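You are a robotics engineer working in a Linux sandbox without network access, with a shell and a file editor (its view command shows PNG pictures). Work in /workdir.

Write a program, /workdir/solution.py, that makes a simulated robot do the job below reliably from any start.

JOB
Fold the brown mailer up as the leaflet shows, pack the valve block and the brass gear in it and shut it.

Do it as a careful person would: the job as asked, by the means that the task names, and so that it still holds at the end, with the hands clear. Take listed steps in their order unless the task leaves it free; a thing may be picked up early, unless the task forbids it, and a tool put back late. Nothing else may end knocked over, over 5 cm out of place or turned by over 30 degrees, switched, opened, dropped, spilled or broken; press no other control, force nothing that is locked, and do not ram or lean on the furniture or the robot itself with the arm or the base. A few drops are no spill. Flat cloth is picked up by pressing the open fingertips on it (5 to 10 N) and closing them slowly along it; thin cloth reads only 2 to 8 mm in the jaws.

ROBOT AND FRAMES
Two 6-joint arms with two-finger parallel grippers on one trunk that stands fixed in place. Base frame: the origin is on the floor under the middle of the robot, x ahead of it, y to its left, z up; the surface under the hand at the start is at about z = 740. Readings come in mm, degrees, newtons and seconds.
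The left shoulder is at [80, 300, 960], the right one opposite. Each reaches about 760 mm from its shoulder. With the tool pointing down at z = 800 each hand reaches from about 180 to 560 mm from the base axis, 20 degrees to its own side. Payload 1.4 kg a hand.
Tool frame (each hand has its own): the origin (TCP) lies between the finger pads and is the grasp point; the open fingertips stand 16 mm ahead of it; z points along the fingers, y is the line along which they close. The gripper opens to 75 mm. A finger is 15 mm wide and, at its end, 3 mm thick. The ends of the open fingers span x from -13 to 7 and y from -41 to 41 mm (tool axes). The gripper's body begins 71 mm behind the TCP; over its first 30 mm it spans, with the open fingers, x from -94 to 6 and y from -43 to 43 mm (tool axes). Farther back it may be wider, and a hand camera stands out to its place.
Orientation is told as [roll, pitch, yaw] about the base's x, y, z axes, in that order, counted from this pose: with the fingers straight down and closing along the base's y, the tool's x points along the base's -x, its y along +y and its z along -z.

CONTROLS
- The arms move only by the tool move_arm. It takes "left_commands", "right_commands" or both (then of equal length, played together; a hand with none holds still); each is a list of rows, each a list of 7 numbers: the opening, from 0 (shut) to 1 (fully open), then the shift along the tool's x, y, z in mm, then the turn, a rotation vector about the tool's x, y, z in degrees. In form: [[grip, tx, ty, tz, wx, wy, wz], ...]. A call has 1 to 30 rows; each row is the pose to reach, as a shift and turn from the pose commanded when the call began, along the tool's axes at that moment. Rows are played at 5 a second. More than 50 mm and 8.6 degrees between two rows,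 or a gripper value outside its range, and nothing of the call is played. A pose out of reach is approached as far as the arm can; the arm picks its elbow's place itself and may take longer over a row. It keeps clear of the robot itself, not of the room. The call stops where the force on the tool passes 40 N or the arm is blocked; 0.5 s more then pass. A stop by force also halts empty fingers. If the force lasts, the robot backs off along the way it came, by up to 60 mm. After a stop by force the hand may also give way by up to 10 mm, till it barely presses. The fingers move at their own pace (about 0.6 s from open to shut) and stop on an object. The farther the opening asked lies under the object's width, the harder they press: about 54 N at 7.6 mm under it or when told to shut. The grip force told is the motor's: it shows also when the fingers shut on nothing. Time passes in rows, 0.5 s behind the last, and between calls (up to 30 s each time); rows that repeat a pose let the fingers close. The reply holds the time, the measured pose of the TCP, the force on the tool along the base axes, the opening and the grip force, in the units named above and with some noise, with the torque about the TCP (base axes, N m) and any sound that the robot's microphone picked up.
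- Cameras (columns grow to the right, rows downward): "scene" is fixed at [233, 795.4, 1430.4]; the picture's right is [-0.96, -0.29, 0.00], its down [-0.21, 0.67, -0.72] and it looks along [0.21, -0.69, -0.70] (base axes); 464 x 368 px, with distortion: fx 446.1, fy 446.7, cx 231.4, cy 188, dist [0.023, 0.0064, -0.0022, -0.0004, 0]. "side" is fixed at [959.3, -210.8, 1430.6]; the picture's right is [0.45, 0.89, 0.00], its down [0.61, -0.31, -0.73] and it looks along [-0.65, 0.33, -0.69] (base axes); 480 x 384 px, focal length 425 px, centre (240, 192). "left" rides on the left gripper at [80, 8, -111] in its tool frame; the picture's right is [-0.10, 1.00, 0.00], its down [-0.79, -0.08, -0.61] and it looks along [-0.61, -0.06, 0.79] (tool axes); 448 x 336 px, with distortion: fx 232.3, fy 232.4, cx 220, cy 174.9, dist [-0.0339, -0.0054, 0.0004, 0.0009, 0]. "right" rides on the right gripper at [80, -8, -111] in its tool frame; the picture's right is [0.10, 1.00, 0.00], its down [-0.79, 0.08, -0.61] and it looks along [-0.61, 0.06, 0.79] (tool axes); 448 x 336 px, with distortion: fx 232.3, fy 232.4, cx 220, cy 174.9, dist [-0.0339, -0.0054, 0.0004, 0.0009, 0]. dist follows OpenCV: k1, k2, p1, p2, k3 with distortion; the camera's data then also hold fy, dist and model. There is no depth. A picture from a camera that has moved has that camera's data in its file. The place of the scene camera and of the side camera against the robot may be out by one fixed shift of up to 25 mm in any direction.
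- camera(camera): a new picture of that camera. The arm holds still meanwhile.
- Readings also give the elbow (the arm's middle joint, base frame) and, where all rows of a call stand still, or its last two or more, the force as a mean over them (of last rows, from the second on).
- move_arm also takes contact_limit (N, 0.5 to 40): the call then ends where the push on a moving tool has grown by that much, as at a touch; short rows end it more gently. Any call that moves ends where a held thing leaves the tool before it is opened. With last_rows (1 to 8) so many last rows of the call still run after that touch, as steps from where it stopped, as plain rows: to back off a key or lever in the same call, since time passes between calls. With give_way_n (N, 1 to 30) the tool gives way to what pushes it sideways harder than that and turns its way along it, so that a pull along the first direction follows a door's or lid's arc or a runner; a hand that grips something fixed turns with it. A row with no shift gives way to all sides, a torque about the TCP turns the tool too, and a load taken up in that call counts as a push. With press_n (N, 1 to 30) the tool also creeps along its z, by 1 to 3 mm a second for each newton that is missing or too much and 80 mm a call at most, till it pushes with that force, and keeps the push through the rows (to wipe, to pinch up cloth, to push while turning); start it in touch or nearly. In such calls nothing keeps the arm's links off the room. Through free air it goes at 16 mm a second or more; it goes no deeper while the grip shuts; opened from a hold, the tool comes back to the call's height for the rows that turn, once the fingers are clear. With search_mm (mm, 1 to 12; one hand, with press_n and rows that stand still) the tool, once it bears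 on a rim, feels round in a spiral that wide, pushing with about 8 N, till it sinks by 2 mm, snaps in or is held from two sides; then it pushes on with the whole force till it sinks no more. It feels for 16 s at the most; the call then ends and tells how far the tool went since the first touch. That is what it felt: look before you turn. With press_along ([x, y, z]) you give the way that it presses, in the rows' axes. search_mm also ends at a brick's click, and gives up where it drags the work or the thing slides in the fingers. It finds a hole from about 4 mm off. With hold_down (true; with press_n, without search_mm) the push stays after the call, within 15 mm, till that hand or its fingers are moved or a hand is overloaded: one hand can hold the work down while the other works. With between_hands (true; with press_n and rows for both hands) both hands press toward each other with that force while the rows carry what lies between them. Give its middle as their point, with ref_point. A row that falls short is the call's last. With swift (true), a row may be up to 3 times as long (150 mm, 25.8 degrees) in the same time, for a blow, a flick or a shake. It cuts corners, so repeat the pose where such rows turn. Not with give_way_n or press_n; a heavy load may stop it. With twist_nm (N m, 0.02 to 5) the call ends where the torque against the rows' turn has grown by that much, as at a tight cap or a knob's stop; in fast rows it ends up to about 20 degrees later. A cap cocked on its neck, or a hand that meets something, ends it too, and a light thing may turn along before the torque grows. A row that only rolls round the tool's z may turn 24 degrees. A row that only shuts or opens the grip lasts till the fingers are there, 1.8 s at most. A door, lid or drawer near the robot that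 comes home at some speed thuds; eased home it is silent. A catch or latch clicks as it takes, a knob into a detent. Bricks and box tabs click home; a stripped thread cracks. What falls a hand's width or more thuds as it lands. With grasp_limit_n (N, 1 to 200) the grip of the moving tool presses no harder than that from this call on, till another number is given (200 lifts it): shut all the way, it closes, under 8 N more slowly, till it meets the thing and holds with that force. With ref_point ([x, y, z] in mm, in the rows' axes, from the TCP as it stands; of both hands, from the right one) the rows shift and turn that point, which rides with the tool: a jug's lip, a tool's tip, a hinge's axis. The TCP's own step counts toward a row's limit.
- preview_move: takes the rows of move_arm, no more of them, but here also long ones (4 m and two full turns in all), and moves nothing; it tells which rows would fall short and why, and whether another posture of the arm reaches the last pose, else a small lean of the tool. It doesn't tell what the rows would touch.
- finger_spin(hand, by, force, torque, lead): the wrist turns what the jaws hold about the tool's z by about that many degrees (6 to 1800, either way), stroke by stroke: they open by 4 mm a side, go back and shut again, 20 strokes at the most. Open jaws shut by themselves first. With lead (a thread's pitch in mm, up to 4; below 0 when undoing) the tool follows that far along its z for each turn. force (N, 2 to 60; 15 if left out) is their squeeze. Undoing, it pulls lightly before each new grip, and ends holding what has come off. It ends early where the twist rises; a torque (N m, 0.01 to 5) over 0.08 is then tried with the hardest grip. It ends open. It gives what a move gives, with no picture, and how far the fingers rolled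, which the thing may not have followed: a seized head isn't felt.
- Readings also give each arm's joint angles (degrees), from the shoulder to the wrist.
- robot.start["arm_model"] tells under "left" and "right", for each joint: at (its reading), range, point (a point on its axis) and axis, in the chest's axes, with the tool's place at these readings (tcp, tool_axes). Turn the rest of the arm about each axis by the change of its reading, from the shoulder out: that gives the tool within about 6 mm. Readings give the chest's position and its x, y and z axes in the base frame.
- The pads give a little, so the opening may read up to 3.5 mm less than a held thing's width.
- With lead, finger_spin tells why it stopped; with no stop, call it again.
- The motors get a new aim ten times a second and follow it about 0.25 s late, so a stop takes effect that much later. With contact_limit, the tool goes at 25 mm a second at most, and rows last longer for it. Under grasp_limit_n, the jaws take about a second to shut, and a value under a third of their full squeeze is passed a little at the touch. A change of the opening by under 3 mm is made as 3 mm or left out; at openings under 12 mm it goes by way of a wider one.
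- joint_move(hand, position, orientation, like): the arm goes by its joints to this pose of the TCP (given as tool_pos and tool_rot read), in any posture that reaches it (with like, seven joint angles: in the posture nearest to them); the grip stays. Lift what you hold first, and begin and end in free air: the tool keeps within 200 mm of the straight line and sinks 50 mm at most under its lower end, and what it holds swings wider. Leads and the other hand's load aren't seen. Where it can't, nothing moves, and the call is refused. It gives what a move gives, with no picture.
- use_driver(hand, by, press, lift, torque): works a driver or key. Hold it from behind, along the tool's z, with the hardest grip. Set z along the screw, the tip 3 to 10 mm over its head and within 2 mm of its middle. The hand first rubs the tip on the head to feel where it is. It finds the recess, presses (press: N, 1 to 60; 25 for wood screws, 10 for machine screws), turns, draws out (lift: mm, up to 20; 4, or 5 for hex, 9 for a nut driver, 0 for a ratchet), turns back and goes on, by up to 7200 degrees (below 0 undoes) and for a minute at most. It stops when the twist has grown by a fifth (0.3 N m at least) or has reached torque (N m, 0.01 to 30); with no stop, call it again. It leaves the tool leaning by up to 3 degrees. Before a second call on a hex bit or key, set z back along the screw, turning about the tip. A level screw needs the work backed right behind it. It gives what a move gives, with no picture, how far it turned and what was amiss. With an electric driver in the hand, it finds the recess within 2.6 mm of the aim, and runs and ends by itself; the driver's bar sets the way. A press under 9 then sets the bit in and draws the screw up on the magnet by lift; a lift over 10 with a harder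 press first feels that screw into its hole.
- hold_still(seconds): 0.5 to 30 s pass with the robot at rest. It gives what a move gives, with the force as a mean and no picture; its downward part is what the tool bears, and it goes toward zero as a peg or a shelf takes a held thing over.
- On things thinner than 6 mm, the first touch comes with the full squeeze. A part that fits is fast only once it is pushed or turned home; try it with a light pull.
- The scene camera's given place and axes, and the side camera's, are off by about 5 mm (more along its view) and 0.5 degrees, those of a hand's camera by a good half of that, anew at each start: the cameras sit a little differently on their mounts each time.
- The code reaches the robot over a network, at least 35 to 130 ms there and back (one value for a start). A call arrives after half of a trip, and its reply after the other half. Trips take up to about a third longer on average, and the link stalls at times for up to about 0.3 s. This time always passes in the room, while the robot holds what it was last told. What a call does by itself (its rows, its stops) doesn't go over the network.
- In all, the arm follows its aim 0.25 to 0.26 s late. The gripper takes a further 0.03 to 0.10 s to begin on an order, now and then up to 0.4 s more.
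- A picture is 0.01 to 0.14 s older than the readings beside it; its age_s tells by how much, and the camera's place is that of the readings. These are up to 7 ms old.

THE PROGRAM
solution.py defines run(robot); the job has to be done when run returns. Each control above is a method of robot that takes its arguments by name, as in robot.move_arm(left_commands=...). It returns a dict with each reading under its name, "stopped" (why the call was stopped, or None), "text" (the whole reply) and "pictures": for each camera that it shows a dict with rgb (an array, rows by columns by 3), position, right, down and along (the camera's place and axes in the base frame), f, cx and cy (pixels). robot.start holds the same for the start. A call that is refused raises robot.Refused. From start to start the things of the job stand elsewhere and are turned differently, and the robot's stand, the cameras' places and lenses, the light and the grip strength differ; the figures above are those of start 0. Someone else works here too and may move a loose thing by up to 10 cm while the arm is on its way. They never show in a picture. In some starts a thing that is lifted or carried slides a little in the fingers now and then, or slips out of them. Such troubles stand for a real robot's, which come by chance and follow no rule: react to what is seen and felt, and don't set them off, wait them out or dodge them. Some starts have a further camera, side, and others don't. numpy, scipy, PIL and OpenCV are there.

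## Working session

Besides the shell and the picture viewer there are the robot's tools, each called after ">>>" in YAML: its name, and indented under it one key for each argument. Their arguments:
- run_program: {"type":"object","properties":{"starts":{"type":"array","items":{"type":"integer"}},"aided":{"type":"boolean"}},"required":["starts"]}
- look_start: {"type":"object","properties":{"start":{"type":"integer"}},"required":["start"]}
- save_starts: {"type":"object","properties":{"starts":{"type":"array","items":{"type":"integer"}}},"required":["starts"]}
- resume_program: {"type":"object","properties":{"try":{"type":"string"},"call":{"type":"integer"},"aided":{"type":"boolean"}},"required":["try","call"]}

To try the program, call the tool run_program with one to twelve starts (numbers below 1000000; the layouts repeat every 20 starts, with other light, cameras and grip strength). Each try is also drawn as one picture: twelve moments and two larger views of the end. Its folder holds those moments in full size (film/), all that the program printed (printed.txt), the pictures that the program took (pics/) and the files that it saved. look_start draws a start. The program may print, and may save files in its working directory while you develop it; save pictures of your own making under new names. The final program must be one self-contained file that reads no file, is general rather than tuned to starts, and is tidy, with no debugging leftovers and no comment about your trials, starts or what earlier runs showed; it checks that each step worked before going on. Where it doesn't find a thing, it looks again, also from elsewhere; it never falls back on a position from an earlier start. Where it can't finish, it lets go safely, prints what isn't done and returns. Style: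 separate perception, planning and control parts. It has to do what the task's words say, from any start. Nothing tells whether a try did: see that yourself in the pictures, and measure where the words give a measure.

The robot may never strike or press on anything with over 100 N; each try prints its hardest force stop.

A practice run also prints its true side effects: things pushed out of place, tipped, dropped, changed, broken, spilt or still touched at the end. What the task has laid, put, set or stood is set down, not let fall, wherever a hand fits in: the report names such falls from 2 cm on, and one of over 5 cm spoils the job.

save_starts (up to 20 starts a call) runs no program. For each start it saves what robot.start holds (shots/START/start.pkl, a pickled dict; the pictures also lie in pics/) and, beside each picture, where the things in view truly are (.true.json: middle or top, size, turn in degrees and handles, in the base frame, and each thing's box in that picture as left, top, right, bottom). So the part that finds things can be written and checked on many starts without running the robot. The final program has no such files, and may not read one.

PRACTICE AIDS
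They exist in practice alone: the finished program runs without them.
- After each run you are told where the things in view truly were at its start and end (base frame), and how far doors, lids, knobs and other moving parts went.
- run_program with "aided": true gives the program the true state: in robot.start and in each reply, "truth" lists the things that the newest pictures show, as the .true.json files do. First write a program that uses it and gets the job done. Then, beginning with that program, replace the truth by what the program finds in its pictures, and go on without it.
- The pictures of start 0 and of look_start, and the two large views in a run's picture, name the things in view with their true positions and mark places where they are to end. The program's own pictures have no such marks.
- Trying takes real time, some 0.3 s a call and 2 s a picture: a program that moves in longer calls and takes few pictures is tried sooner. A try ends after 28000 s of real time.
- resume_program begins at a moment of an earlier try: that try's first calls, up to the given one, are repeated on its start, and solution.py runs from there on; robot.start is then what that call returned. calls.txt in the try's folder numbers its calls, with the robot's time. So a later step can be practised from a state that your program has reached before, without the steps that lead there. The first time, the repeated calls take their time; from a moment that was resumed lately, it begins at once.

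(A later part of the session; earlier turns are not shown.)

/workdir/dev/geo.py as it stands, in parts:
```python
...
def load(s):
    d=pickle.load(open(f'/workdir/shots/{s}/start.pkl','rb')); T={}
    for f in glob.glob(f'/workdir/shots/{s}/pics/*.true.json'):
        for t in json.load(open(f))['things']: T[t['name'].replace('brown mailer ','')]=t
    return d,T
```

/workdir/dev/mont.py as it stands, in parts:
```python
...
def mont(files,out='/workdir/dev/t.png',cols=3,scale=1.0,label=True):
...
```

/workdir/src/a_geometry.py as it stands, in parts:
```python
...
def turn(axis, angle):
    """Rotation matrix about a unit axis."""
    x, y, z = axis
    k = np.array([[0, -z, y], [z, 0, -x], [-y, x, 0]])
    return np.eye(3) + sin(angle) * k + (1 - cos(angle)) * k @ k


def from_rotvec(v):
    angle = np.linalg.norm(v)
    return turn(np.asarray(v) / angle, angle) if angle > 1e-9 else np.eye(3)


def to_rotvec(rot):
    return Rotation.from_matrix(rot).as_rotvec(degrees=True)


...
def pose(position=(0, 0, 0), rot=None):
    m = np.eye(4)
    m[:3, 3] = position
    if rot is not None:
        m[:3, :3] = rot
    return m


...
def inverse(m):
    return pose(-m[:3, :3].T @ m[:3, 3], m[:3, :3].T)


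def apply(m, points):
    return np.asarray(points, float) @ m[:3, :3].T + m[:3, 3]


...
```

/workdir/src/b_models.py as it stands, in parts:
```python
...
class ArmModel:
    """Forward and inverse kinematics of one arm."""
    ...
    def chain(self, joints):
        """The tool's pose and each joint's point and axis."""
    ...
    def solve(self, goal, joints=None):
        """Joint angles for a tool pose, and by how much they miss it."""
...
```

```bash
cd /workdir && cat dev/base.py && cat dev/fit0.py && cat dev/e7.py && cat dev/geo.py dev/mont.py
```

```text
import time, pickle
import numpy as np, cv2
from scipy.spatial.transform import Rotation as Rot
np.set_printoptions(precision=1,suppress=True,linewidth=200)
R0=np.diag([-1.,1.,-1.])
def rpy(r,p,y): return Rot.from_euler('xyz',[r,p,y],degrees=True).as_matrix()@R0
def to_rpy(R): return Rot.from_matrix(R@R0).as_euler('xyz',degrees=True)
def rot(axis,deg):
    a=np.asarray(axis,float); return Rot.from_rotvec(a/np.linalg.norm(a)*np.radians(deg)).as_matrix()
def rv(R): return np.degrees(Rot.from_matrix(R).as_rotvec())
def from_rv(v): return Rot.from_rotvec(np.radians(v)).as_matrix()
def frame(z,x):
    z=np.asarray(z,float); z=z/np.linalg.norm(z); x=np.asarray(x,float); x=x-z*(x@z); x/=np.linalg.norm(x)
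    return np.c_[x,np.cross(z,x),z]
class Kin:
    IDX=[0,1,3,4,5,6]
    def __init__(s,m,chest=(0,0,960)):
        s.at=np.array(m['at'])[s.IDX]; s.rng=np.array(m['range'])[s.IDX]
        s.pt=np.array(m['point'])[s.IDX]+chest; s.ax=np.array(m['axis'])[s.IDX]; s.ax/=np.linalg.norm(s.ax,axis=1)[:,None]
        s.p=np.array(m['tcp'])+chest; u,_,v=np.linalg.svd(np.array(m['tool_axes']).T); s.R=u@v
    def fk(s,q,full=False):
        R=np.eye(3); t=np.zeros(3); pts=[];axs=[]
        for i in range(6):
            a=s.ax[i]; th=np.radians(q[i]-s.at[i])
            pts.append(R@s.pt[i]+t); axs.append(R@a)
            K=np.array([[0,-a[2],a[1]],[a[2],0,-a[0]],[-a[1],a[0],0]])
            Ri=np.eye(3)+np.sin(th)*K+(1-np.cos(th))*K@K
            t=t+R@(s.pt[i]-Ri@s.pt[i]); R=R@Ri
        if full: return R@s.p+t,R@s.R,np.array(pts),np.array(axs)
        return R@s.p+t,R@s.R
    def ik(s,p,R,q=None,it=40):
        q=np.array(s.at if q is None else q,float)
        for _ in range(it):
            pp,RR,pts,axs=s.fk(q,True)
            e=np.r_[p-pp,200*Rot.from_matrix(R@RR.T).as_rotvec()]
            if np.linalg.norm(e)<.05: break
            J=np.vstack([np.cross(axs,pp-pts).T,200*axs.T])
            d=np.degrees(np.linalg.solve(J.T@J+25*np.eye(6),J.T@e)); d*=min(1,25/np.abs(d).max())
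            q=np.clip(q+d,s.rng[:,0],s.rng[:,1])
        return q,np.linalg.norm(e)
H=('left','right')
class Bot:
    def __init__(s,robot):
        s.r=robot; s.last=robot.start; s.n=0; s.log=[]
        s.cmd={h:s.pose(h) for h in H}; s.grip={h:min(1,s.last[h+'_gripper_width']/75) for h in H}
    def pose(s,h): return np.array(s.last[h+'_tool_pos']),rpy(*s.last[h+'_tool_rot'])
    def note(s,r,tag=''):
        s.last={**s.last,**r}; s.n+=1; s.log.append((tag,{k:v for k,v in r.items() if k!='text'},dict(s.cmd)))
    def play(s,paths,grips={},tag='',**kw):
        """paths: hand -> list of (p,R[,grip]) way points"""
        n=max(len(v) for v in paths.values())
        i=0
        while i<n:
            args={};new={}
            for h,path in paths.items():
                path=list(path)+[path[-1]]*(n-len(path)); p0,Rc=s.cmd[h]; rows=[]
                for w in path[i:i+30]:
                    if len(w)>2: s.grip[h]=w[2]
                    rows.append([float(s.grip[h])]+[float(x) for x in np.r_[Rc.T@(w[0]-p0),rv(Rc.T@w[1])]])
                args[h+'_commands']=rows; new[h]=(np.array(w[0],float),w[1])
            t=time.time(); r=s.r.move_arm(**args,**kw); s.dt=time.time()-t
            s.cmd.update(new); s.note(r,tag); i+=30
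            short=[k+str(v) for k,v in r.items() if 'out of reach' in k]
            extra={k:v for k,v in r.items() if not k.startswith(('left','right','chest','truth','pict','text','time','stopped'))}
            if extra: print('EXTRA',extra)
            if r['stopped'] or short:
                print('STOP',tag,r['stopped'],short)
                for h in paths: s.cmd[h]=s.pose(h)
                break
        return r
    def line(s,a,b,step=40,turn=7,n=1):
        n=max(n,int(np.ceil(np.linalg.norm(b[0]-a[0])/step)),int(np.ceil(np.linalg.norm(rv(a[1].T@b[1]))/turn)))
        w=rv(a[1].T@b[1])
        return [(a[0]+(b[0]-a[0])*k/n,a[1]@from_rv(w*k/n))+tuple(b[2:]) for k in range(1,n+1)]
    def go(s,left=None,right=None,step=40,turn=7,n=1,tag='',**kw):
        T={h:t for h,t in (('left',left),('right',right)) if t is not None}
        paths={}
        for h,t in T.items():
            ws=t if isinstance(t,list) else [t]; a=s.cmd[h]; path=[]
            for w in ws:
                w=(np.array(w[0],float),)+tuple(w[1:]); path+=s.line(a,w,step,turn,n); a=w
            paths[h]=path
        return s.play(paths,tag=tag,**kw)
    def show(s,h,tag=''):
        p,R=s.pose(h); pc,Rc=s.cmd[h]; r=s.last
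        print(f"#{s.n} t={r['time']:.1f} {tag} {h[0]} p={p} e={p-pc} er={rv(R@Rc.T)} F={np.array(r[h+'_ft_force'])} w={r[h+'_gripper_width']}")
    def cam(s,c):
        t=time.time(); r=s.r.camera(camera=c); s.dt=time.time()-t; s.note(r,'cam '+c); return r['pictures'][c]
    def truth(s): return {t['name'].replace('brown mailer ',''):t for t in s.last.get('truth',[])}
    def dump(s): pickle.dump(s.log,open('log.pkl','wb'))
class Box:
    def __init__(s,b):
        m=b.truth()['brown mailer']; s.c=np.array([m['centre'][0],m['centre'][1],740.]); s.yaw=m['yaw']+90; s.R=rot([0,0,1],s.yaw)
    def P(s,u,v,z): return s.c+s.R@np.array([u,v,z],float)
    def L(s,p): return s.R.T@(p-s.c)
    def tip(s,p,R,grip=None,off=(-3,0,16)):
        R=s.R@R; return (s.P(*p)-R@np.array(off,float),R)+(() if grip is None else (grip,))
AB={'front wall':'F','back wall':'B','left front ear':'lfe','right front ear':'rfe','left back ear':'lbe','right back ear':'rbe','left outer wall':'lo','right outer wall':'ro','left wall top':'lt','right wall top':'rt','left inner wall':'li','right inner wall':'ri','lid':'L','left lid wing':'lw','right lid wing':'rw','tuck flap':'T'}
def state(b):
    T=b.truth(); m=T.get('brown mailer')
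    return (f"{m['centre']} {m['yaw']+90} tilt {m['tilt']} " if m else '')+' '.join(f"{a}={T[n]['now']:.0f}" for n,a in AB.items() if n in T and abs(T[n]['now'])>=.5)
def tipof(b,B,h,off=(-3,0,16),cmd=False):
    p,R=b.cmd[h] if cmd else b.pose(h); return B.L(p+R@np.array(off,float))
def sh(b,B,h,tag='',off=(-3,0,16)):
    print(f"#{b.n} {tag} {h[0]} tip={tipof(b,B,h,off)} cmd={tipof(b,B,h,off,True)} F={B.R.T@np.array(b.last[h+'_ft_force'])} w={b.last[h+'_gripper_width']} | {state(b)}")
def cs(a): return np.cos(np.radians(a))
def sn(a): return np.sin(np.radians(a))
import pickle,sys
sys.path.insert(0,'/workdir/dev')
for f in ('a_geometry','b_models'): exec(open(f'/workdir/src/{f}.py').read())
from geo import project
def pic_pose(pic): return pose(pic['position'],nearest_rotation(np.c_[pic['right'],pic['down'],pic['along']]))
def proj(pic,C,P):
    return project({**pic,'position':C[:3,3],'right':C[:3,0],'down':C[:3,1],'along':C[:3,2]},P)
def outline_samples(step=4):
    M=np.zeros((1000,1000),np.uint8)
    for o in OUTLINES.values(): cv2.fillPoly(M,[np.round((o[:,:2]+[150,250])*2*16).astype(np.int32)],1,shift=4)
    P=[];N=[]
    for n,o in OUTLINES.items():
        o=o[:,:2]; area=np.sum(o[:,0]*np.roll(o[:,1],-1)-o[:,1]*np.roll(o[:,0],-1))
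        for a,b in zip(o,np.roll(o,-1,0)):
            l=np.linalg.norm(b-a); k=int(l//step)
            if k<1: continue
            t=(b-a)/l; nn=np.sign(area)*np.array([t[1],-t[0]])
            for i in range(k):
                p=a+(b-a)*(i+.5)/k
                if not any(M[int((q[1]+250)*2),int((q[0]+150)*2)] for q in (p+nn*2,p+nn*5,p+nn*8)): P.append(p);N.append(nn)
    return np.array(P),np.array(N)
OP,ON=outline_samples()
def own_mask(pic,h,width):
    m=np.zeros(pic['rgb'].shape[:2],np.uint8); s=SIDE[h]
    C=pose([80,8*s,-111],nearest_rotation(np.array([[-.1*s,1,0],[-.79,-.08*s,-.61],[-.61,-.06*s,.79]]).T))
    for part in hand_parts(width)[:-1]:
        cv2.fillConvexPoly(m,cv2.convexHull(np.clip(proj(pic,C,part),-2000,2000).astype(np.int32)),1)
    return cv2.dilate(m,np.ones((17,17),np.uint8))
def feat(rgb):
    f=np.log(rgb.astype(np.float32)+10); return f[...,0]-.5*(f[...,1]+f[...,2])
def fit_view(pic,C,F,mask,show=None):
    rgb=pic['rgb'].astype(np.float32); g=feat(pic['rgb'])
    P0=apply(F,np.c_[OP,np.full(len(OP),1.5)]); N3=np.c_[ON,np.zeros(len(OP))]@F[:3,:3].T; T3=np.cross(Z,N3)
    for L in (40,30,20,12,8,5,4,4):
        q=proj(pic,C,P0); t=unit(proj(pic,C,P0+T3)-q); n=np.c_[t[:,1],-t[:,0]]; n*=np.sign(((proj(pic,C,P0+N3)-q)*n).sum(1))[:,None]
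        up=((proj(pic,C,P0+[0,0,1.5])-q)*n).sum(1)
        s=np.arange(-L-3,L+3.01,.5); prof=0
        for k in (-1.5,0,1.5):
            xy=(q[:,None]+s[None,:,None]*n[:,None]+k*t[:,None]).astype(np.float32); prof=prof+cv2.remap(g,xy[...,0],xy[...,1],cv2.INTER_LINEAR,borderMode=cv2.BORDER_REPLICATE)/3
        bad=cv2.remap(mask,xy[...,0],xy[...,1],cv2.INTER_NEAREST,borderValue=1)>0
        ker=np.array([1,1,1,1,.7,0,-.7,-1,-1,-1,-1],np.float32)[None]/4.7
        d=cv2.filter2D(prof,-1,ker); d[cv2.dilate(bad.astype(np.uint8),np.ones((1,9),np.uint8))>0]=0; d[:,:6]=0; d[:,-6:]=0
        i=np.argmax(d*np.exp(-.5*(s/L/1.2)**2),1); r=np.arange(len(i)); ok=(d[r,i]>.12)&(i>6)&(i<len(s)-7)&(apply(inverse(C),P0)[:,2]>30)
        i=np.clip(i,1,len(s)-2); a,b,c=d[r,i-1],d[r,i],d[r,i+1]
        off=s[i]+.5*np.clip(.5*(a-c)/(a-2*b+c-1e-9),-1,1)
        tgt=q+n*(off-np.abs(up))[:,None]
        for it in range(4):
            res=lambda x:((proj(pic,C@pose(x[:3],from_rotvec(x[3:])),P0[ok])-tgt[ok])*n[ok]).sum(1)
            r0=res(np.zeros(6)); J=np.array([(res(e*.01)-r0)/.01 for e in np.eye(6)]).T
            w=1/(1+(r0/(L/6))**2); A=J.T@(J*w[:,None])+np.diag([1,1,1,10,10,10])*(L/40)**2*3
            x=-np.linalg.solve(A,J.T@(w*r0)); C=C@pose(x[:3],from_rotvec(x[3:]))
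    if show is not None:
        im=cv2.resize(pic['rgb'][...,::-1],None,fx=1.5,fy=1.5); im[cv2.resize(mask,None,fx=1.5,fy=1.5)>0]//=2
        for p,o,rr in zip(proj(pic,C,P0),ok,range(999)): cv2.circle(im,tuple(int(v) for v in np.clip((p+.5)*1.5,-99,999)),1,(0,0,255) if o else (255,0,0),-1)
        show.append(im)
    full=np.full(len(OP),np.nan); full[ok]=r0
    return C,ok.sum(),np.median(np.abs(r0)),A,full,((proj(pic,C,P0+N3)-proj(pic,C,P0))*n).sum(1),up
if __name__=='__main__':
    out={};show=[]
    for run in sys.argv[1:]:
        L=pickle.load(open(f'/workdir/runs/{run}/log.pkl','rb')); last={}; V=[]
        for tag,r,cmd in L[:-12]:
            last.update(r)
            if tag in('cam left','cam right'):
                h=tag[4:]; pic=r['pictures'][h]; m=[t for t in last['truth'] if t['name']=='brown mailer'][0]
                F=pose([*m['centre'][:2],740],turn(Z,m['yaw']+90))
                C,n,e,A,full,sc,up=fit_view(pic,pic_pose(pic),F,own_mask(pic,h,75),show)
                V.append(dict(h=h,C=C,C0=pic_pose(pic),n=n,e=e,A=A,full=full,sc=sc,up=up,q=np.array(last[h+'_joint angles'])[ArmModel.JOINTS],F=F,tool=pose(last[h+'_tool_pos'],from_rpy(*last[h+'_tool_rot'])),cmd=cmd[h],force=last[h+'_ft_force']))
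        out[run]=V; print(run,[(int(v['n']),round(float(v['e']),2)) for v in V])
    pickle.dump(out,open('/workdir/dev/calib.pkl','wb'))
    from mont import mont; mont(show[::9][:6],cols=3)
def run(robot):
    b=Bot(robot); B=Box(b); rng=np.random.default_rng(1)
    K={h:Kin(robot.start['arm_model'][h]) for h in H}
    park={'left':(np.array([250,450,950.]),rpy(0,0,0)),'right':(np.array([250,-450,950.]),rpy(0,0,0))}
    def jm(h,p,R):
        b.note(robot.joint_move(hand=h,position=[float(x) for x in p],orientation=[float(x) for x in to_rpy(R)]),'jm'); b.cmd[h]=(np.array(p,float),R)
    b.go(left=park['left'],right=park['right']); b.cam('scene'); b.cam('side')
    for h,sg in (('left',1),('right',-1)):
        views=[]
        while len(views)<24:
            R=rot([1,0,0],-sg*rng.uniform(-15,50))@rot([0,1,0],rng.uniform(-35,30))@rpy(0,0,rng.uniform(-110,110))
            al=R@np.array([-.61,0,.79])
            if al[2]>-.55: continue
            tgt=B.P(rng.uniform(-60,120),rng.uniform(-80,80),0); c=tgt-al*rng.uniform(220,330); p=c-R@np.array([80,0,-111])
            if p[2]<830 or p[0]<260 or p[0]>520 or c[0]<200 or p[1]*sg<-80 or p[1]*sg>330: continue
            q,e=K[h].ik(p,R)
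            if e>.5 or (q<K[h].rng[:,0]+6).any() or (q>K[h].rng[:,1]-6).any(): continue
            views.append((q,p,R))
        q0=K[h].at
        while views:
            i=int(np.argmin([np.abs(v[0]-q0).sum() for v in views])); q0,p,R=views.pop(i)
            try: jm(h,p,R)
            except robot.Refused as e: print('ref',str(e)[:80]); continue
            b.note(robot.hold_still(seconds=.5),'hold'); b.cam(h)
        jm(h,*park[h])
    # the right hand seen by the left camera
    for yaw,g in ((0,1),(90,1),(90,0),(0,0)):
        jm('right',[380,-90,850],rpy(0,0,yaw)); b.go(right=(*b.cmd['right'],g),n=4)
        if yaw==0 and g: jm('left',[380,130,860],rpy(-52,0,0)@rot([0,0,1],90))
        b.cam('left')
    b.dump()
import numpy as np, cv2, pickle, json, glob
def project(pic,P):
    P=np.asarray(P,float); d=P-pic['position']
    x=d@np.asarray(pic['right']); y=d@np.asarray(pic['down']); z=d@np.asarray(pic['along']); z=np.maximum(z,1e-3)
    x=x/z; y=y/z
    if 'dist' in pic:
        k1,k2,p1,p2,k3=pic['dist']; r=np.minimum(x*x+y*y,3); g=1+k1*r+k2*r*r+k3*r**3
        x,y=x*g+2*p1*x*y+p2*(r+2*x*x),y*g+p1*(r+2*y*y)+2*p2*x*y
    return np.stack([pic['f']*x+pic['cx'],pic.get('fy',pic['f'])*y+pic['cy']],-1)
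def rect(pic,c,yaw,xr,yr,res,z=743):
    a=np.radians(yaw); u,v=np.meshgrid(np.arange(xr[1],xr[0],-res),np.arange(yr[1],yr[0],-res),indexing='ij')
    P=np.stack([c[0]+u*np.cos(a)-v*np.sin(a),c[1]+u*np.sin(a)+v*np.cos(a),0*u+z],-1)
    q=project(pic,P).astype(np.float32)
    return cv2.remap(pic['rgb'],q[...,0],q[...,1],cv2.INTER_CUBIC)
def load(s):
    d=pickle.load(open(f'/workdir/shots/{s}/start.pkl','rb')); T={}
    for f in glob.glob(f'/workdir/shots/{s}/pics/*.true.json'):
        for t in json.load(open(f))['things']: T[t['name'].replace('brown mailer ','')]=t
    return d,T
import sys,cv2,numpy as np,glob,os
def mont(files,out='/workdir/dev/t.png',cols=3,scale=1.0,label=True):
    ims=[]
    for f in files:
        im=cv2.imread(f) if isinstance(f,str) else f
        if scale!=1: im=cv2.resize(im,None,fx=scale,fy=scale,interpolation=cv2.INTER_CUBIC if scale>1 else cv2.INTER_AREA)
        if label and isinstance(f,str): cv2.putText(im,os.path.basename(f)[:-4],(3,14),0,.5,(0,255,255),1)
        ims.append(im)
    h=max(i.shape[0] for i in ims); w=max(i.shape[1] for i in ims); cols=min(cols,len(ims))
    M=np.zeros((h*((len(ims)+cols-1)//cols),w*cols,3),np.uint8)
    for k,i in enumerate(ims): M[k//cols*h:k//cols*h+i.shape[0],k%cols*w:k%cols*w+i.shape[1]]=i
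    cv2.imwrite(out,M)
if __name__=='__main__':
    mont(sys.argv[3:],cols=int(sys.argv[1]),scale=float(sys.argv[2]))
```

View /workdir/start0/pics/000_scene.png

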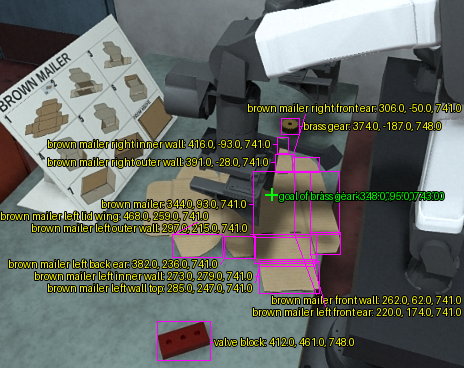

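View /workdir/dev/blank.png

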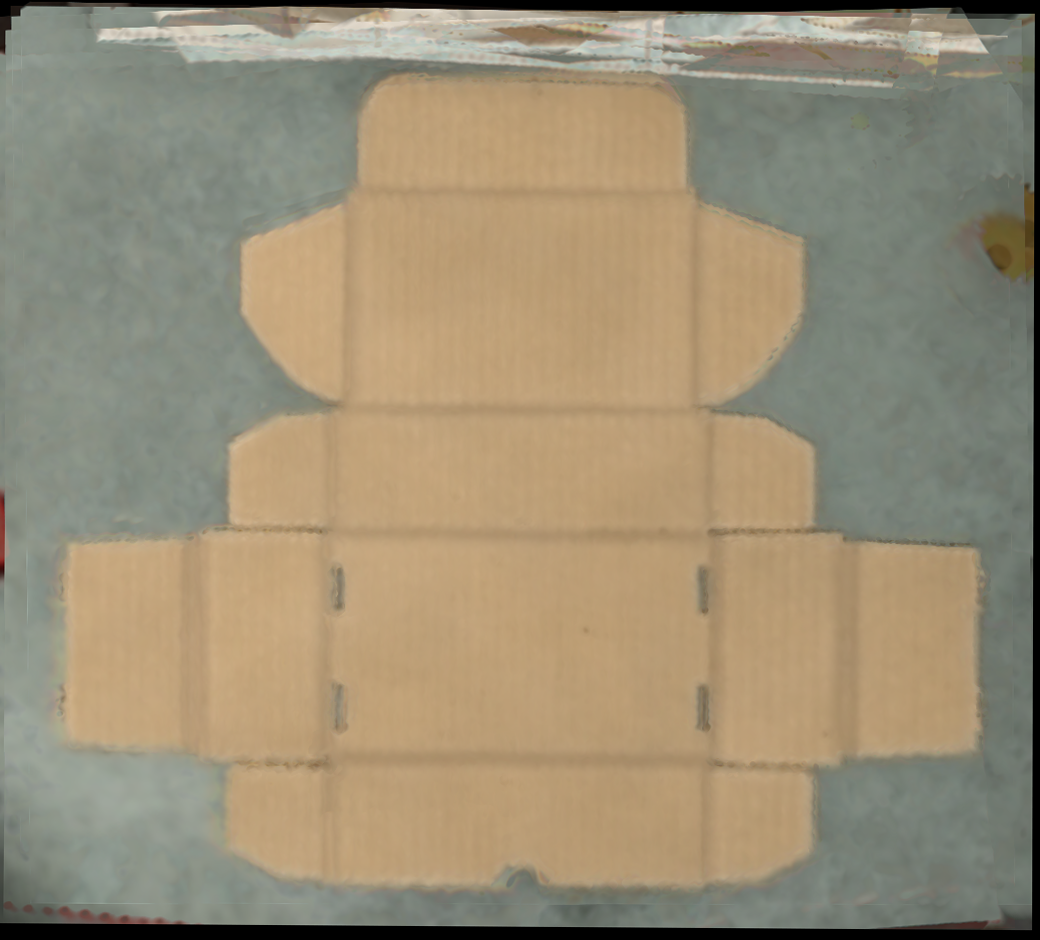

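```bash
cd /workdir && ls runs/013_start17 runs/013_start17/film | head -40; python3 -c "
import pickle,numpy as np
d=pickle.load(open('shots/0/start.pkl','rb'))
print(d.keys())
for k,v in d['arm_model']['left'].items(): print(k,v)
print({k:{a:b for a,b in v.items() if a!='rgb'} for k,v in d['pictures'].items()}['left'])
"
```

```text
runs/013_start17:
calls.txt
film
film.png
log.pkl
pics
printed.txt
solution.py

runs/013_start17/film:
00_0s.png
01_6s.png
02_17s.png
03_34s.png
04_45s.png
05_56s.png
06_67s.png
07_78s.png
08_88s.png
09_105s.png
10_117s.png
11_126s.png
dict_keys(['stopped', 'text', 'time', 'left_tool_pos', 'left_tool_rot', 'left_ft_force', 'left_ft_torque', 'left_gripper_width', 'left_gripper_force', 'left_joint angles', 'left_elbow', 'right_tool_pos', 'right_tool_rot', 'right_ft_force', 'right_ft_torque', 'right_gripper_width', 'right_gripper_force', 'right_joint angles', 'right_elbow', 'chest position', 'chest axes', 'pictures', 'arm_model'])
at [-0.99, 8.95, 0.0, 101.4, 69.28, 89.58, -1.63]
range [[-148.0, 173.0], [-88.0, 118.0], [0.0, 0.0], [2.0, 175.0], [-88.0, 88.0], [2.0, 178.0], [-118.0, 118.0]]
point [[60.0, 300.0, -40.9], [80.0, 300.3, 0.0], [80.0, 300.3, 0.0], [121.0, 301.0, 260.8], [371.6, 305.4, 231.9], [411.6, 306.1, 158.1], [372.3, 305.1, 122.6]]
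axis [[0.0, 0.0, -1.0], [-0.0173, 0.9999, 0.0], [0.0, 0.0, 0.0], [-0.0173, 0.9999, 0.0], [-0.0173, 0.9999, 0.0], [0.9998, 0.0173, 0.0066], [-0.0067, 0.0072, 1.0]]
slides [False, False, False, False, False, False, False]
tcp [329.2, 304.7, -8.7]
tool_axes [[-0.9999, 0.0112, -0.0068], [0.0113, 0.9999, -0.0072], [0.0067, -0.0072, -1.0]]
{'position': array([ 248.1,  315.8, 1063.7]), 'right': array([ 0.1099,  0.994 , -0.0069]), 'down': array([ 0.7819, -0.0822,  0.6181]), 'along': array([ 0.6138, -0.0732, -0.7861]), 'f': 232.3, 'cx': 220.0, 'cy': 174.9, 'fy': 232.4, 'dist': array([-0.0339, -0.0054,  0.0004,  0.0009,  0.    ]), 'model': 'radial', 'age_s': 0.114}
```

```bash
cd /workdir && cat > dev/an1.py <<'EOF'
import pickle,sys
sys.path.insert(0,'/workdir/dev')
for f in ('a_geometry','b_models'): exec(open(f'/workdir/src/{f}.py').read())
from scipy.optimize import least_squares
np.set_printoptions(precision=2,suppress=True,linewidth=200)
D=pickle.load(open('/workdir/dev/calib.pkl','rb'))
for run,V in D.items():
    s=int(run.split('start')[1]); st=pickle.load(open(f'/workdir/shots/{s}/start.pkl','rb'))
    for h in HANDS:
        arm=ArmModel(st['arm_model'][h],np.array([0,0,960.]))
        W=[v for v in V if v['h']==h and v['n']>60]
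        # nominal check
        E=np.array([np.r_[(inverse(arm.chain(v['q'])[0])@v['tool'])[:3,3],to_rotvec((inverse(arm.chain(v['q'])[0])@v['tool'])[:3,:3])] for v in W])
        M=np.array([np.r_[(inverse(v['tool'])@v['C0'])[:3,3],to_rotvec((inverse(v['tool'])@v['C0'])[:3,:3])] for v in W])
        print(run,h,len(W),'fk-vs-reading',E.mean(0),E.std(0),'\n  mount',M.mean(0),M.std(0))
        def model(x,v,mode):
            tool,pts,axs=arm.chain(v['q'])
            dq=x[:6].copy()
            # gravity lever arms
            com=apply(tool,[-30,0,-110]); g=np.array([0,0,-1.])
            tq=np.array([np.cross(com-p,g)@a for p,a in zip(pts,axs)])/100
            if mode>=1: dq+=x[12:18]*tq
            if mode>=2: dq+=x[18:24]*np.sign(tq)
            if mode>=3: dq+=x[24:30]*(v['q']-arm.at)/50
            return arm.chain(v['q']+dq)[0]@inverse(tool)@v['C0']@pose(x[6:9],from_rotvec(x[9:12]))
        for mode in (0,1,2,3):
            def res(x):
                r=[]
                for v in W:
                    d=inverse(v['C'])@model(x,v,mode); e=np.r_[d[:3,3],to_rotvec(d[:3,:3])]
                    S=np.linalg.inv(v['A'])*1.0+np.diag([.5,.5,.5,.1,.1,.1])**2
                    r.append(np.linalg.cholesky(np.linalg.inv(S)).T@e)
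                return np.r_[np.concatenate(r),x/np.r_[[3]*6,[3]*3,[.5]*3,[1]*18]]
            o=least_squares(res,np.zeros(30),loss='soft_l1',f_scale=2)
            x=o.x
            E=[]
            for v in W:
                Cm=model(x,v,mode); T=inverse(v['C0'])@v['tool']
                E.append(np.r_[apply(v['C']@T,TIP)-apply(Cm@T,TIP),to_rotvec(v['C'][:3,:3]@Cm[:3,:3].T)])
            E=np.array(E)
            print('  mode',mode,'cost %.0f'%o.cost,'tip rms',E.std(0),'dq',x[:6],'mount',x[6:12],*(['g',x[12:18]] if mode>=1 else []),*(['b',x[18:24]] if mode>=2 else []),*(['s',x[24:]] if mode>=3 else []))
        E=np.array([np.r_[apply(v['C']@inverse(v['C0'])@v['tool'],TIP)-apply(v['tool'],TIP),to_rotvec(v['C'][:3,:3]@v['C0'][:3,:3].T)] for v in W]); print('  raw',E.mean(0),E.std(0))
EOF
time python3 dev/an1.py
```

```text
013_start17 left 24 fk-vs-reading [ 0.03  0.04  0.04 -0.    0.01  0.01] [0.27 0.23 0.27 0.06 0.06 0.06] 
  mount [  80.56    9.31 -113.28  -28.43  -31.36   91.77] [0.2  0.14 0.16 0.04 0.05 0.03]
  mode 0 cost 162 tip rms [1.22 1.31 1.27 0.27 0.59 0.13] dq [-0.25  0.49 -0.11  0.18  0.55 -0.92] mount [-2.92  0.07  3.95 -0.13 -0.21  0.05]
  mode 1 cost 113 tip rms [1.03 1.2  1.17 0.21 0.56 0.13] dq [-0.18  1.1  -1.47  0.15  0.76 -0.83] mount [-2.9   0.04  3.32  0.   -0.37 -0.07] g [-0.   -0.15  0.58  0.53 -0.04 -1.85]
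  mode 2 cost 106 tip rms [1.06 1.21 1.16 0.21 0.55 0.11] dq [-0.17  1.04 -1.33  0.1   0.76 -0.85] mount [-2.9   0.08  3.14  0.03 -0.38 -0.07] g [-0.   -0.16  0.58  0.73 -0.3  -0.12] b [-0.    0.11 -0.14 -0.06  0.1  -0.14]
  mode 3 cost 103 tip rms [1.04 1.15 1.2  0.22 0.56 0.1 ] dq [-0.12  0.54 -1.26  0.05  0.77 -0.78] mount [-2.78  0.14  2.94  0.07 -0.39 -0.08] g [ 0.    0.02  0.52  0.63  0.53 -0.31] b [ 0.    0.06 -0.14 -0.05  0.07 -0.15] s [-0.03 -0.27  0.05 -0.06  0.36 -0.04]
  raw [ 2.15 -0.11 -5.49  0.77 -0.32 -0.6 ] [2.15 1.96 1.47 0.48 0.59 0.2 ]
013_start17 right 24 fk-vs-reading [-0.02  0.   -0.04  0.01 -0.    0.01] [0.21 0.25 0.25 0.05 0.04 0.05] 
  mount [  78.83   -7.99 -111.98  -30.57  -27.71   81.12] [0.17 0.14 0.14 0.05 0.03 0.04]
  mode 0 cost 119 tip rms [1.15 0.99 0.88 0.31 0.25 0.19] dq [ 0.29  0.11  0.21 -0.75  0.64 -1.19] mount [-0.36 -1.84 -0.73 -0.18  0.09  0.07]
  mode 1 cost 100 tip rms [1.03 0.94 0.75 0.32 0.23 0.19] dq [ 0.31 -0.09 -0.44 -0.73  0.7  -1.16] mount [-0.44 -2.09 -0.43 -0.15  0.14  0.13] g [-0.    0.03  0.3   0.45  0.1  -0.  ]
  mode 2 cost 92 tip rms [1.06 0.89 0.75 0.31 0.21 0.19] dq [ 0.33 -0.09 -0.3  -0.74  0.71 -1.15] mount [-0.5  -1.97 -0.52 -0.14  0.16  0.13] g [ 0.    0.03  0.26  0.24 -0.23  0.95] b [ 0.   -0.01 -0.03  0.09  0.13 -0.08]
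  mode 3 cost 88 tip rms [1.08 0.94 0.75 0.31 0.21 0.15] dq [ 0.05 -0.14 -0.65 -0.75  0.7  -1.1 ] mount [-0.64 -2.28  0.09 -0.13  0.16  0.14] g [ 0.   -0.01  0.42 -0.14 -0.25  0.89] b [ 0.   -0.02 -0.07  0.1   0.13 -0.05] s [ 0.21  0.2   0.05 -0.21 -0.02 -0.05]
  raw [-0.05  0.38 -2.46 -0.21 -1.25  1.15] [2.19 1.24 1.19 0.43 0.54 0.32]
013_start10 left 24 fk-vs-reading [ 0.07 -0.03  0.03  0.    0.01 -0.01] [0.26 0.22 0.22 0.04 0.05 0.05] 
  mount [  80.58    9.4  -113.22  -28.47  -31.33   91.74] [0.14 0.17 0.12 0.06 0.05 0.04]
  mode 0 cost 125 tip rms [1.16 1.16 1.19 0.27 0.5  0.18] dq [-0.9   0.3   0.55 -0.23 -1.24  0.47] mount [-1.28  2.48 -2.31 -0.13  0.3   0.3 ]
  mode 1 cost 100 tip rms [1.02 1.18 1.15 0.27 0.45 0.19] dq [-0.87  0.65 -0.63 -0.16 -1.13  0.52] mount [-1.21  2.16 -2.53  0.02  0.21  0.22] g [-0.   -0.09  0.46  0.45  0.36 -0.46]
  mode 2 cost 99 tip rms [1.02 1.18 1.14 0.27 0.45 0.18] dq [-0.87  0.61 -0.54 -0.2  -1.13  0.52] mount [-1.23  2.19 -2.54  0.02  0.22  0.22] g [ 0.   -0.09  0.46  0.61  0.39  0.03] b [-0.    0.07 -0.06 -0.06 -0.01 -0.04]
  mode 3 cost 90 tip rms [1.04 1.15 1.08 0.26 0.44 0.16] dq [-0.93  0.68 -0.63 -0.35 -1.1   0.53] mount [-1.21  1.76 -1.45  0.14  0.21  0.22] g [ 0.   -0.17  0.5   0.31  1.04  0.37] b [-0.    0.07 -0.07 -0.05 -0.03 -0.06] s [ 0.28 -0.09 -0.38 -0.67  0.24 -0.08]
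  raw [ 0.79  3.51 -0.17 -0.14  0.93  1.26] [2.52 2.03 2.29 0.29 0.63 0.33]
013_start10 right 24 fk-vs-reading [ 0.04  0.04  0.    0.01 -0.01  0.  ] [0.25 0.2  0.22 0.04 0.06 0.05] 
  mount [  78.72   -7.95 -111.98  -30.57  -27.67   81.06] [0.17 0.15 0.16 0.05 0.05 0.03]
  mode 0 cost 159 tip rms [1.21 1.31 1.   0.27 0.33 0.21] dq [ 0.65  0.1   0.2  -0.84  1.61 -0.84] mount [ 1.31 -0.49  0.77 -0.36  0.21 -0.02]
  mode 1 cost 120 tip rms [1.06 1.05 0.81 0.27 0.28 0.21] dq [ 0.7  -0.34 -0.38 -0.71  1.77 -0.76] mount [ 1.17 -0.84  1.34 -0.36  0.3   0.06] g [ 0.    0.08  0.27  0.61 -0.14  0.47]
  mode 2 cost 109 tip rms [1.05 0.92 0.81 0.28 0.26 0.21] dq [ 0.73 -0.36 -0.22 -0.69  1.79 -0.72] mount [ 1.1  -0.7   1.41 -0.35  0.32  0.09] g [-0.    0.09  0.22  0.2  -0.5   1.03] b [-0.   -0.04 -0.02  0.18  0.13 -0.03]
  mode 3 cost 104 tip rms [1.05 0.94 0.8  0.28 0.27 0.19] dq [ 0.46 -0.69 -0.02 -0.62  1.81 -0.62] mount [ 1.03 -0.91  1.76 -0.31  0.32  0.1 ] g [ 0.    0.19  0.1   0.27 -0.08  0.58] b [ 0.   -0.08 -0.    0.19  0.12  0.02] s [ 0.2  -0.17 -0.01 -0.01  0.21 -0.07]
  raw [ 1.13  1.58 -3.85 -1.16 -1.86  1.3 ] [1.11 1.18 2.54 0.4  0.48 0.44]
real	0m36.789s
user	0m36.876s
sys	0m0.064s
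```

```bash
cd /workdir
python3 - <<'EOF'
import json,glob
T=json.load(open('shots/17/pics/000_scene.true.json')) if glob.glob('shots/17/pics/000_scene.true.json') else json.load(open(glob.glob('shots/17/pics/*scene*.true.json')[0]))
for t in T['things']:
    t={k:v for k,v in t.items() if k!='box'}
    if 'right' not in t['name']: print(json.dumps(t)[:420])
EOF
cat runs/012_start17/printed.txt | tail -30 | cut -c1-220; cat dev/e6.py
```

```text
{"name": "brown mailer", "centre": [379.0, 4.0, 741.0], "size": [196.0, 113.0, 3.0], "yaw": -98.0, "tilt": 0, "foot_top_z": [740.0, 743.0]}
{"name": "valve block", "centre": [484.0, 325.0, 748.0], "size": [80.0, 36.0, 17.0], "yaw": -75.0, "tilt": 0, "foot_top_z": [740.0, 757.0]}
{"name": "brown mailer inside", "top": [383.0, 3.0, 743.0], "size": [152.0, 86.0], "yaw": -98.0}
{"name": "brass gear", "centre": [558.0, -288.0, 748.0], "size": [48.0, 47.0, 16.0], "yaw": 89.0, "tilt": 0, "foot_top_z": [740.0, 756.0]}
{"name": "brown mailer left inner wall", "centre": [406.0, 201.0, 741.0], "handles": [[410.0, 224.0, 741.0]], "moves": "turns", "axis": [0.99, -0.14, 0.0], "pivot": [402.0, 170.0, 741.0], "now": 0.0, "shut_open": [90.0, 0.0]}
{"name": "brown mailer left wall top", "centre": [402.0, 167.0, 741.0], "moves": "turns", "axis": [0.99, -0.14, 0.0], "pivot": [401.0, 163.0, 741.0], "now": 0.0, "shut_open": [90.0, 0.0]}
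{"name": "brown mailer left front ear", "centre": [310.0, 135.0, 741.0], "handles": [[316.0, 153.0, 741.0]], "moves": "turns", "axis": [0.99, -0.14, 0.0], "pivot": [304.0, 110.0, 741.0], "now": -0.0, "shut_open": [90.0, 0.0]}
90 0 0 lfe=94 0 lfe=46
90 0 0 lfe=97 0 lfe=49
90 0 0 lfe=98 0 lfe=50
90 30 0 lfe=97 0 lfe=52
90 0 0 lfe=98 0 lfe=52
STOP  None ['left hand out of reach, approached as far as the arm canrow 14 (row 14: the arm would meet the other arm; short by 8.0 mm and 6.0 degrees)']
STOP  None ['left hand out of reach, approached as far as the arm canrow 2 (row 2: the arm would meet the other arm; short by 20.0 mm and 5.0 degrees)']
170 0  lfe=108  lfe=151
STOP  None ['left hand out of reach, approached as far as the arm canrow 20 (row 20: the arm would meet the other arm; short by 8.0 mm and 1.0 degrees)']
STOP  None ['left hand out of reach, approached as far as the arm canrow 1 (row 1: the arm would meet the other arm; short by 32.0 mm and 1.0 degrees)']
170 0  lfe=122  lfe=121
STOP  None ['left hand out of reach, approached as far as the arm canrow 18 (row 18: the arm would meet the other arm; short by 4.0 mm and 3.0 degrees)']
STOP  None ['left hand out of reach, approached as far as the arm canrow 2 (row 2: the arm would meet the other arm; short by 19.0 mm and 4.0 degrees)']
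170 30  lfe=115  lfe=149
STOP  None ['left hand out of reach, approached as far as the arm canrow 18 (row 18: the arm would meet the other arm; short by 7.0 mm and 5.0 degrees)']
STOP  None ['left hand out of reach, approached as far as the arm canrow 2 (row 2: the arm would meet the other arm; short by 20.0 mm and 5.0 degrees)']
170 0  lfe=112  lfe=149
[379.0, 4.0, 742.0] -8.0 tilt 0 lfe=148
[379.0, 4.0, 742.0] -8.0 tilt 0 lfe=148
[379.0, 4.0, 742.0] -8.0 tilt 0 lfe=148
[379.0, 4.0, 742.0] -8.0 tilt 0 lfe=148
def run(robot):
    b=Bot(robot); B=Box(b); u=-82; off=(-3,37.5,16); z0=-1.2
    b.cmd['left']=B.tip((u,90+40*cs(5),z0+1+40*sn(5)),rpy(-45,0,0),1,off)[:2]
    A=lambda a,r: B.tip((u,90+r*cs(a),z0+1+r*sn(a)),rpy(-45+min(35,max(0,a-80)),0,0),1,off)
    for top,wait in ((90,0),(90,0),(90,0),(90,30),(90,0),(170,0),(170,0),(170,30),(170,0)):
        b.go(left=[A(a,38) for a in np.arange(10,top+1,10)]); s=state(b)[-8:]
        if wait: b.note(robot.hold_still(seconds=wait))
        b.go(left=[A(a,38) for a in np.arange(top,5,-10)]); print(top,wait,s,state(b)[-8:])
    for i in range(4): b.note(robot.hold_still(seconds=30)); print(state(b))
    b.dump()
```

View /workdir/runs/013_start17/film.png

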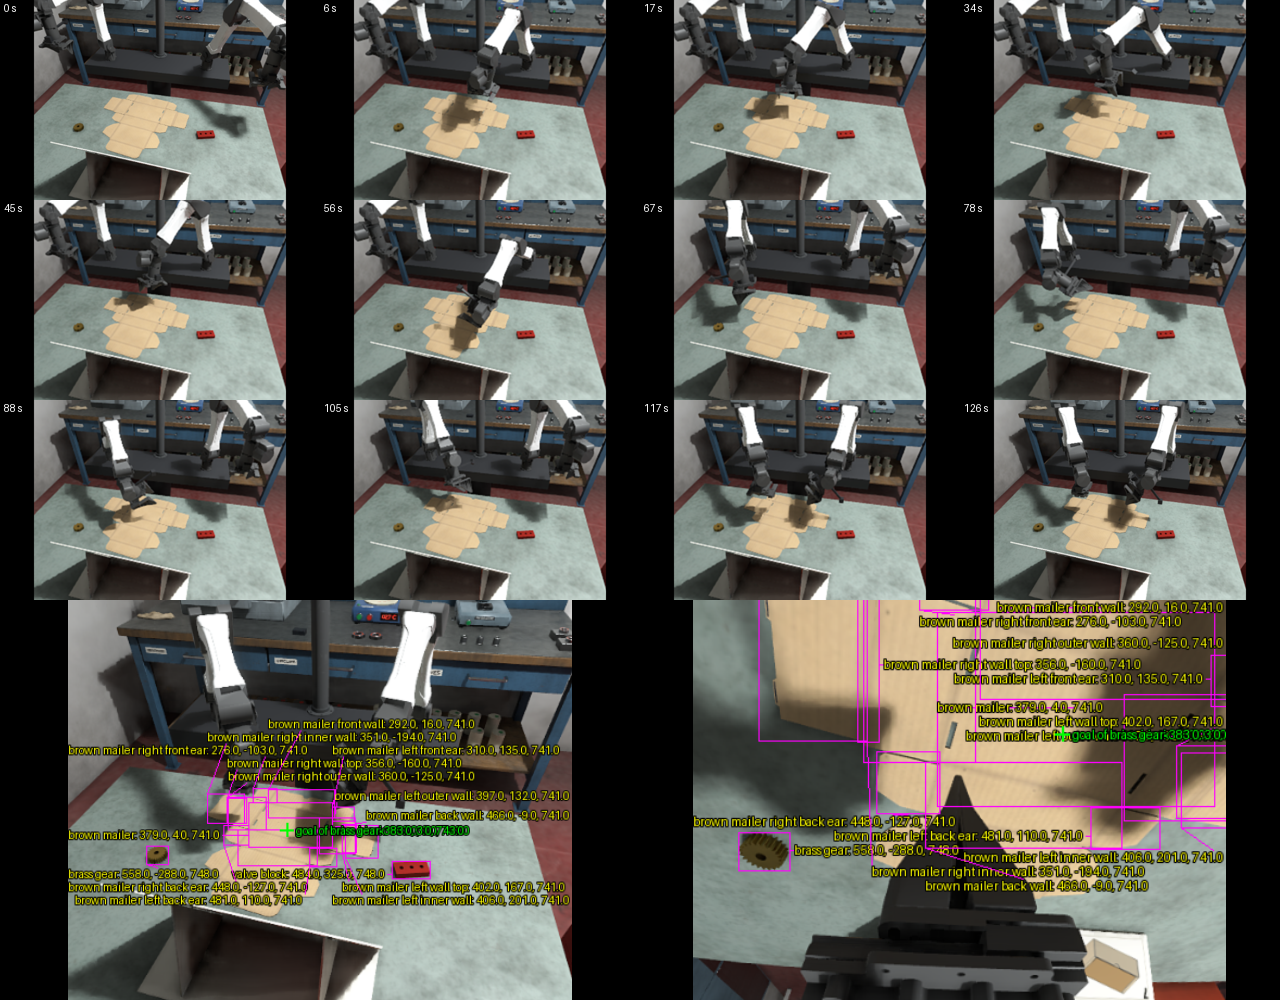

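```bash
cd /workdir && cat > dev/an2.py <<'EOF'
import pickle,sys
sys.path.insert(0,'/workdir/dev')
for f in ('a_geometry','b_models'): exec(open(f'/workdir/src/{f}.py').read())
from geo import load
np.set_printoptions(precision=2,suppress=True,linewidth=200)
D=pickle.load(open('/workdir/dev/calib.pkl','rb'))
for run,V in D.items():
    s=int(run.split('start')[1]); st=pickle.load(open(f'/workdir/shots/{s}/start.pkl','rb'))
    for h in HANDS:
        arm=ArmModel(st['arm_model'][h],np.array([0,0,960.])); W=[v for v in V if v['h']==h]
        E=np.array([v['tool'][:3,3]-v['cmd'][0] for v in W]); Q=np.array([v['q']-arm.solve(pose(*v['cmd']),v['q'])[0] for v in W])
        print(run,h,E.mean(0),E.std(0),Q.mean(0),Q.std(0))
for s in range(20):
    d,T=load(s); m=T['brown mailer']; F=pose([*m['centre'][:2],740],turn(Z,m['yaw']+90))
    o=[s,m['centre'][:2],m['yaw']+90,m['foot_top_z'][0]]
    for n in ('valve block','brass gear'):
        if n in T: o+=[T[n]['centre'][:2],apply(inverse(F),T[n]['centre'])[:2].round().tolist()]
    print(*o,[round(x) for x in d['left_tool_pos']],[round(x) for x in d['right_tool_pos']],[k for k in T if 'leaf' in k or 'stand' in k])
EOF
python3 dev/an2.py
```

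```text
013_start17 left [-0.3   0.1  -0.52] [1.25 1.41 1.41] [ 0.   -0.04  0.09 -0.06 -0.07 -0.05] [0.06 0.27 0.26 0.39 0.56 0.46]
013_start17 right [-0.6  -0.45 -0.85] [1.31 1.23 1.61] [ 0.02  0.01  0.06  0.07  0.12 -0.1 ] [0.04 0.28 0.18 0.37 0.56 0.47]
013_start10 left [-0.29  0.16 -0.69] [1.5  1.35 1.55] [-0.01  0.06  0.01  0.02  0.    0.2 ] [0.05 0.31 0.24 0.43 0.59 0.45]
013_start10 right [-0.61 -0.3  -0.55] [0.95 1.45 1.5 ] [ 0.    0.02  0.03  0.07  0.04 -0.1 ] [0.05 0.29 0.16 0.33 0.58 0.49]
0 [344.0, 93.0] 21.0 740.0 [412.0, 461.0] [195.0, 319.0] [374.0, -187.0] [-72.0, -272.0] [329, 305, 951] [273, -22, 952] []
1 [341.0, -38.0] 18.0 740.0 [483.0, 294.0] [238.0, 272.0] [524.0, -240.0] [112.0, -249.0] [257, 91, 1001] [256, -467, 977] []
2 [318.0, -28.0] -12.0 740.0 [434.0, 268.0] [52.0, 314.0] [431.0, -402.0] [188.0, -342.0] [327, 76, 952] [300, -150, 979] []
3 [256.0, 134.0] 0.0 740.0 [368.0, 377.0] [112.0, 243.0] [369.0, -213.0] [113.0, -347.0] [309, 246, 1010] [271, -36, 952] []
4 [257.0, 134.0] 5.0 740.0 [409.0, 345.0] [170.0, 197.0] [310.0, -195.0] [24.0, -332.0] [277, 318, 988] [274, -3, 952] []
5 [380.0, 133.0] -6.0 740.0 [459.0, 413.0] [49.0, 287.0] [537.0, -122.0] [183.0, -237.0] [202, 518, 1003] [299, -392, 951] []
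6 [320.0, -43.0] -15.0 740.0 [473.0, 177.0] [91.0, 252.0] [479.0, -339.0] [230.0, -245.0] [283, 430, 1005] [233, -489, 1022] []
7 [358.0, -96.0] 4.0 740.0 [484.0, 236.0] [149.0, 322.0] [585.0, -321.0] [211.0, -240.0] [283, 424, 980] [286, -569, 952] []
8 [285.0, 58.0] 3.0 740.0 [407.0, 328.0] [136.0, 263.0] [493.0, -237.0] [192.0, -305.0] [234, 490, 1024] [325, -82, 952] []
9 [295.0, -116.0] 27.0 740.0 [427.0, 144.0] [236.0, 172.0] [444.0, -345.0] [29.0, -272.0] [274, 15, 976] [306, -249, 984] []
10 [377.0, -39.0] -5.0 740.0 [492.0, 306.0] [84.0, 354.0] [624.0, -239.0] [263.0, -178.0] [311, 123, 952] [323, -534, 953] []
11 [317.0, 17.0] -18.0 740.0 [514.0, 364.0] [80.0, 391.0] [395.0, -353.0] [189.0, -328.0] [252, 465, 1007] [364, -158, 952] []
12 [424.0, 66.0] 4.0 740.0 [588.0, 263.0] [177.0, 185.0] [579.0, -185.0] [137.0, -261.0] [300, 554, 952] [349, -490, 952] []
13 [271.0, 70.0] 27.0 740.0 [439.0, 318.0] [262.0, 145.0] [524.0, -304.0] [56.0, -448.0] [239, 485, 994] [280, -435, 1017] []
14 [300.0, 126.0] -13.0 740.0 [460.0, 272.0] [123.0, 178.0] [510.0, -121.0] [260.0, -193.0] [328, 220, 978] [272, -35, 952] []
15 [385.0, 164.0] -29.0 740.0 [617.0, 371.0] [103.0, 294.0] [583.0, -223.0] [361.0, -242.0] [210, 506, 1019] [376, -446, 949] []
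16 [248.0, -48.0] -35.0 740.0 [316.0, 233.0] [-105.0, 269.0] [354.0, -356.0] [263.0, -191.0] [324, 89, 952] [228, -496, 1000] []
17 [379.0, 4.0] -8.0 740.0 [484.0, 325.0] [59.0, 332.0] [558.0, -288.0] [218.0, -264.0] [323, 532, 952] [263, -455, 994] []
18 [430.0, 82.0] 8.0 740.0 [481.0, 479.0] [106.0, 386.0] [488.0, -265.0] [9.0, -352.0] [358, 249, 952] [263, -76, 993] []
19 [403.0, 180.0] -32.0 740.0 [593.0, 418.0] [35.0, 303.0] [548.0, -106.0] [275.0, -166.0] [264, 297, 951] [303, -384, 950] []
```

```bash
cd /workdir && python3 - <<'EOF'
import pickle,numpy as np,cv2,sys
sys.path.insert(0,'dev')
from mont import mont
L=pickle.load(open('runs/013_start17/log.pkl','rb'))
P=[r['pictures'][t[4:]]['rgb'][...,::-1] for t,r,c in L if t in('cam left','cam right')]
A=np.array(P[:24]).astype(np.float32); B=np.array(P[24:48]).astype(np.float32)
ims=[np.median(A,0).astype(np.uint8),np.median(B,0).astype(np.uint8),P[-4].copy(),P[-3].copy(),P[-2].copy(),P[-1].copy()]
mont([np.ascontiguousarray(i) for i in ims],cols=3)
EOF
```

```text
(no output)
```

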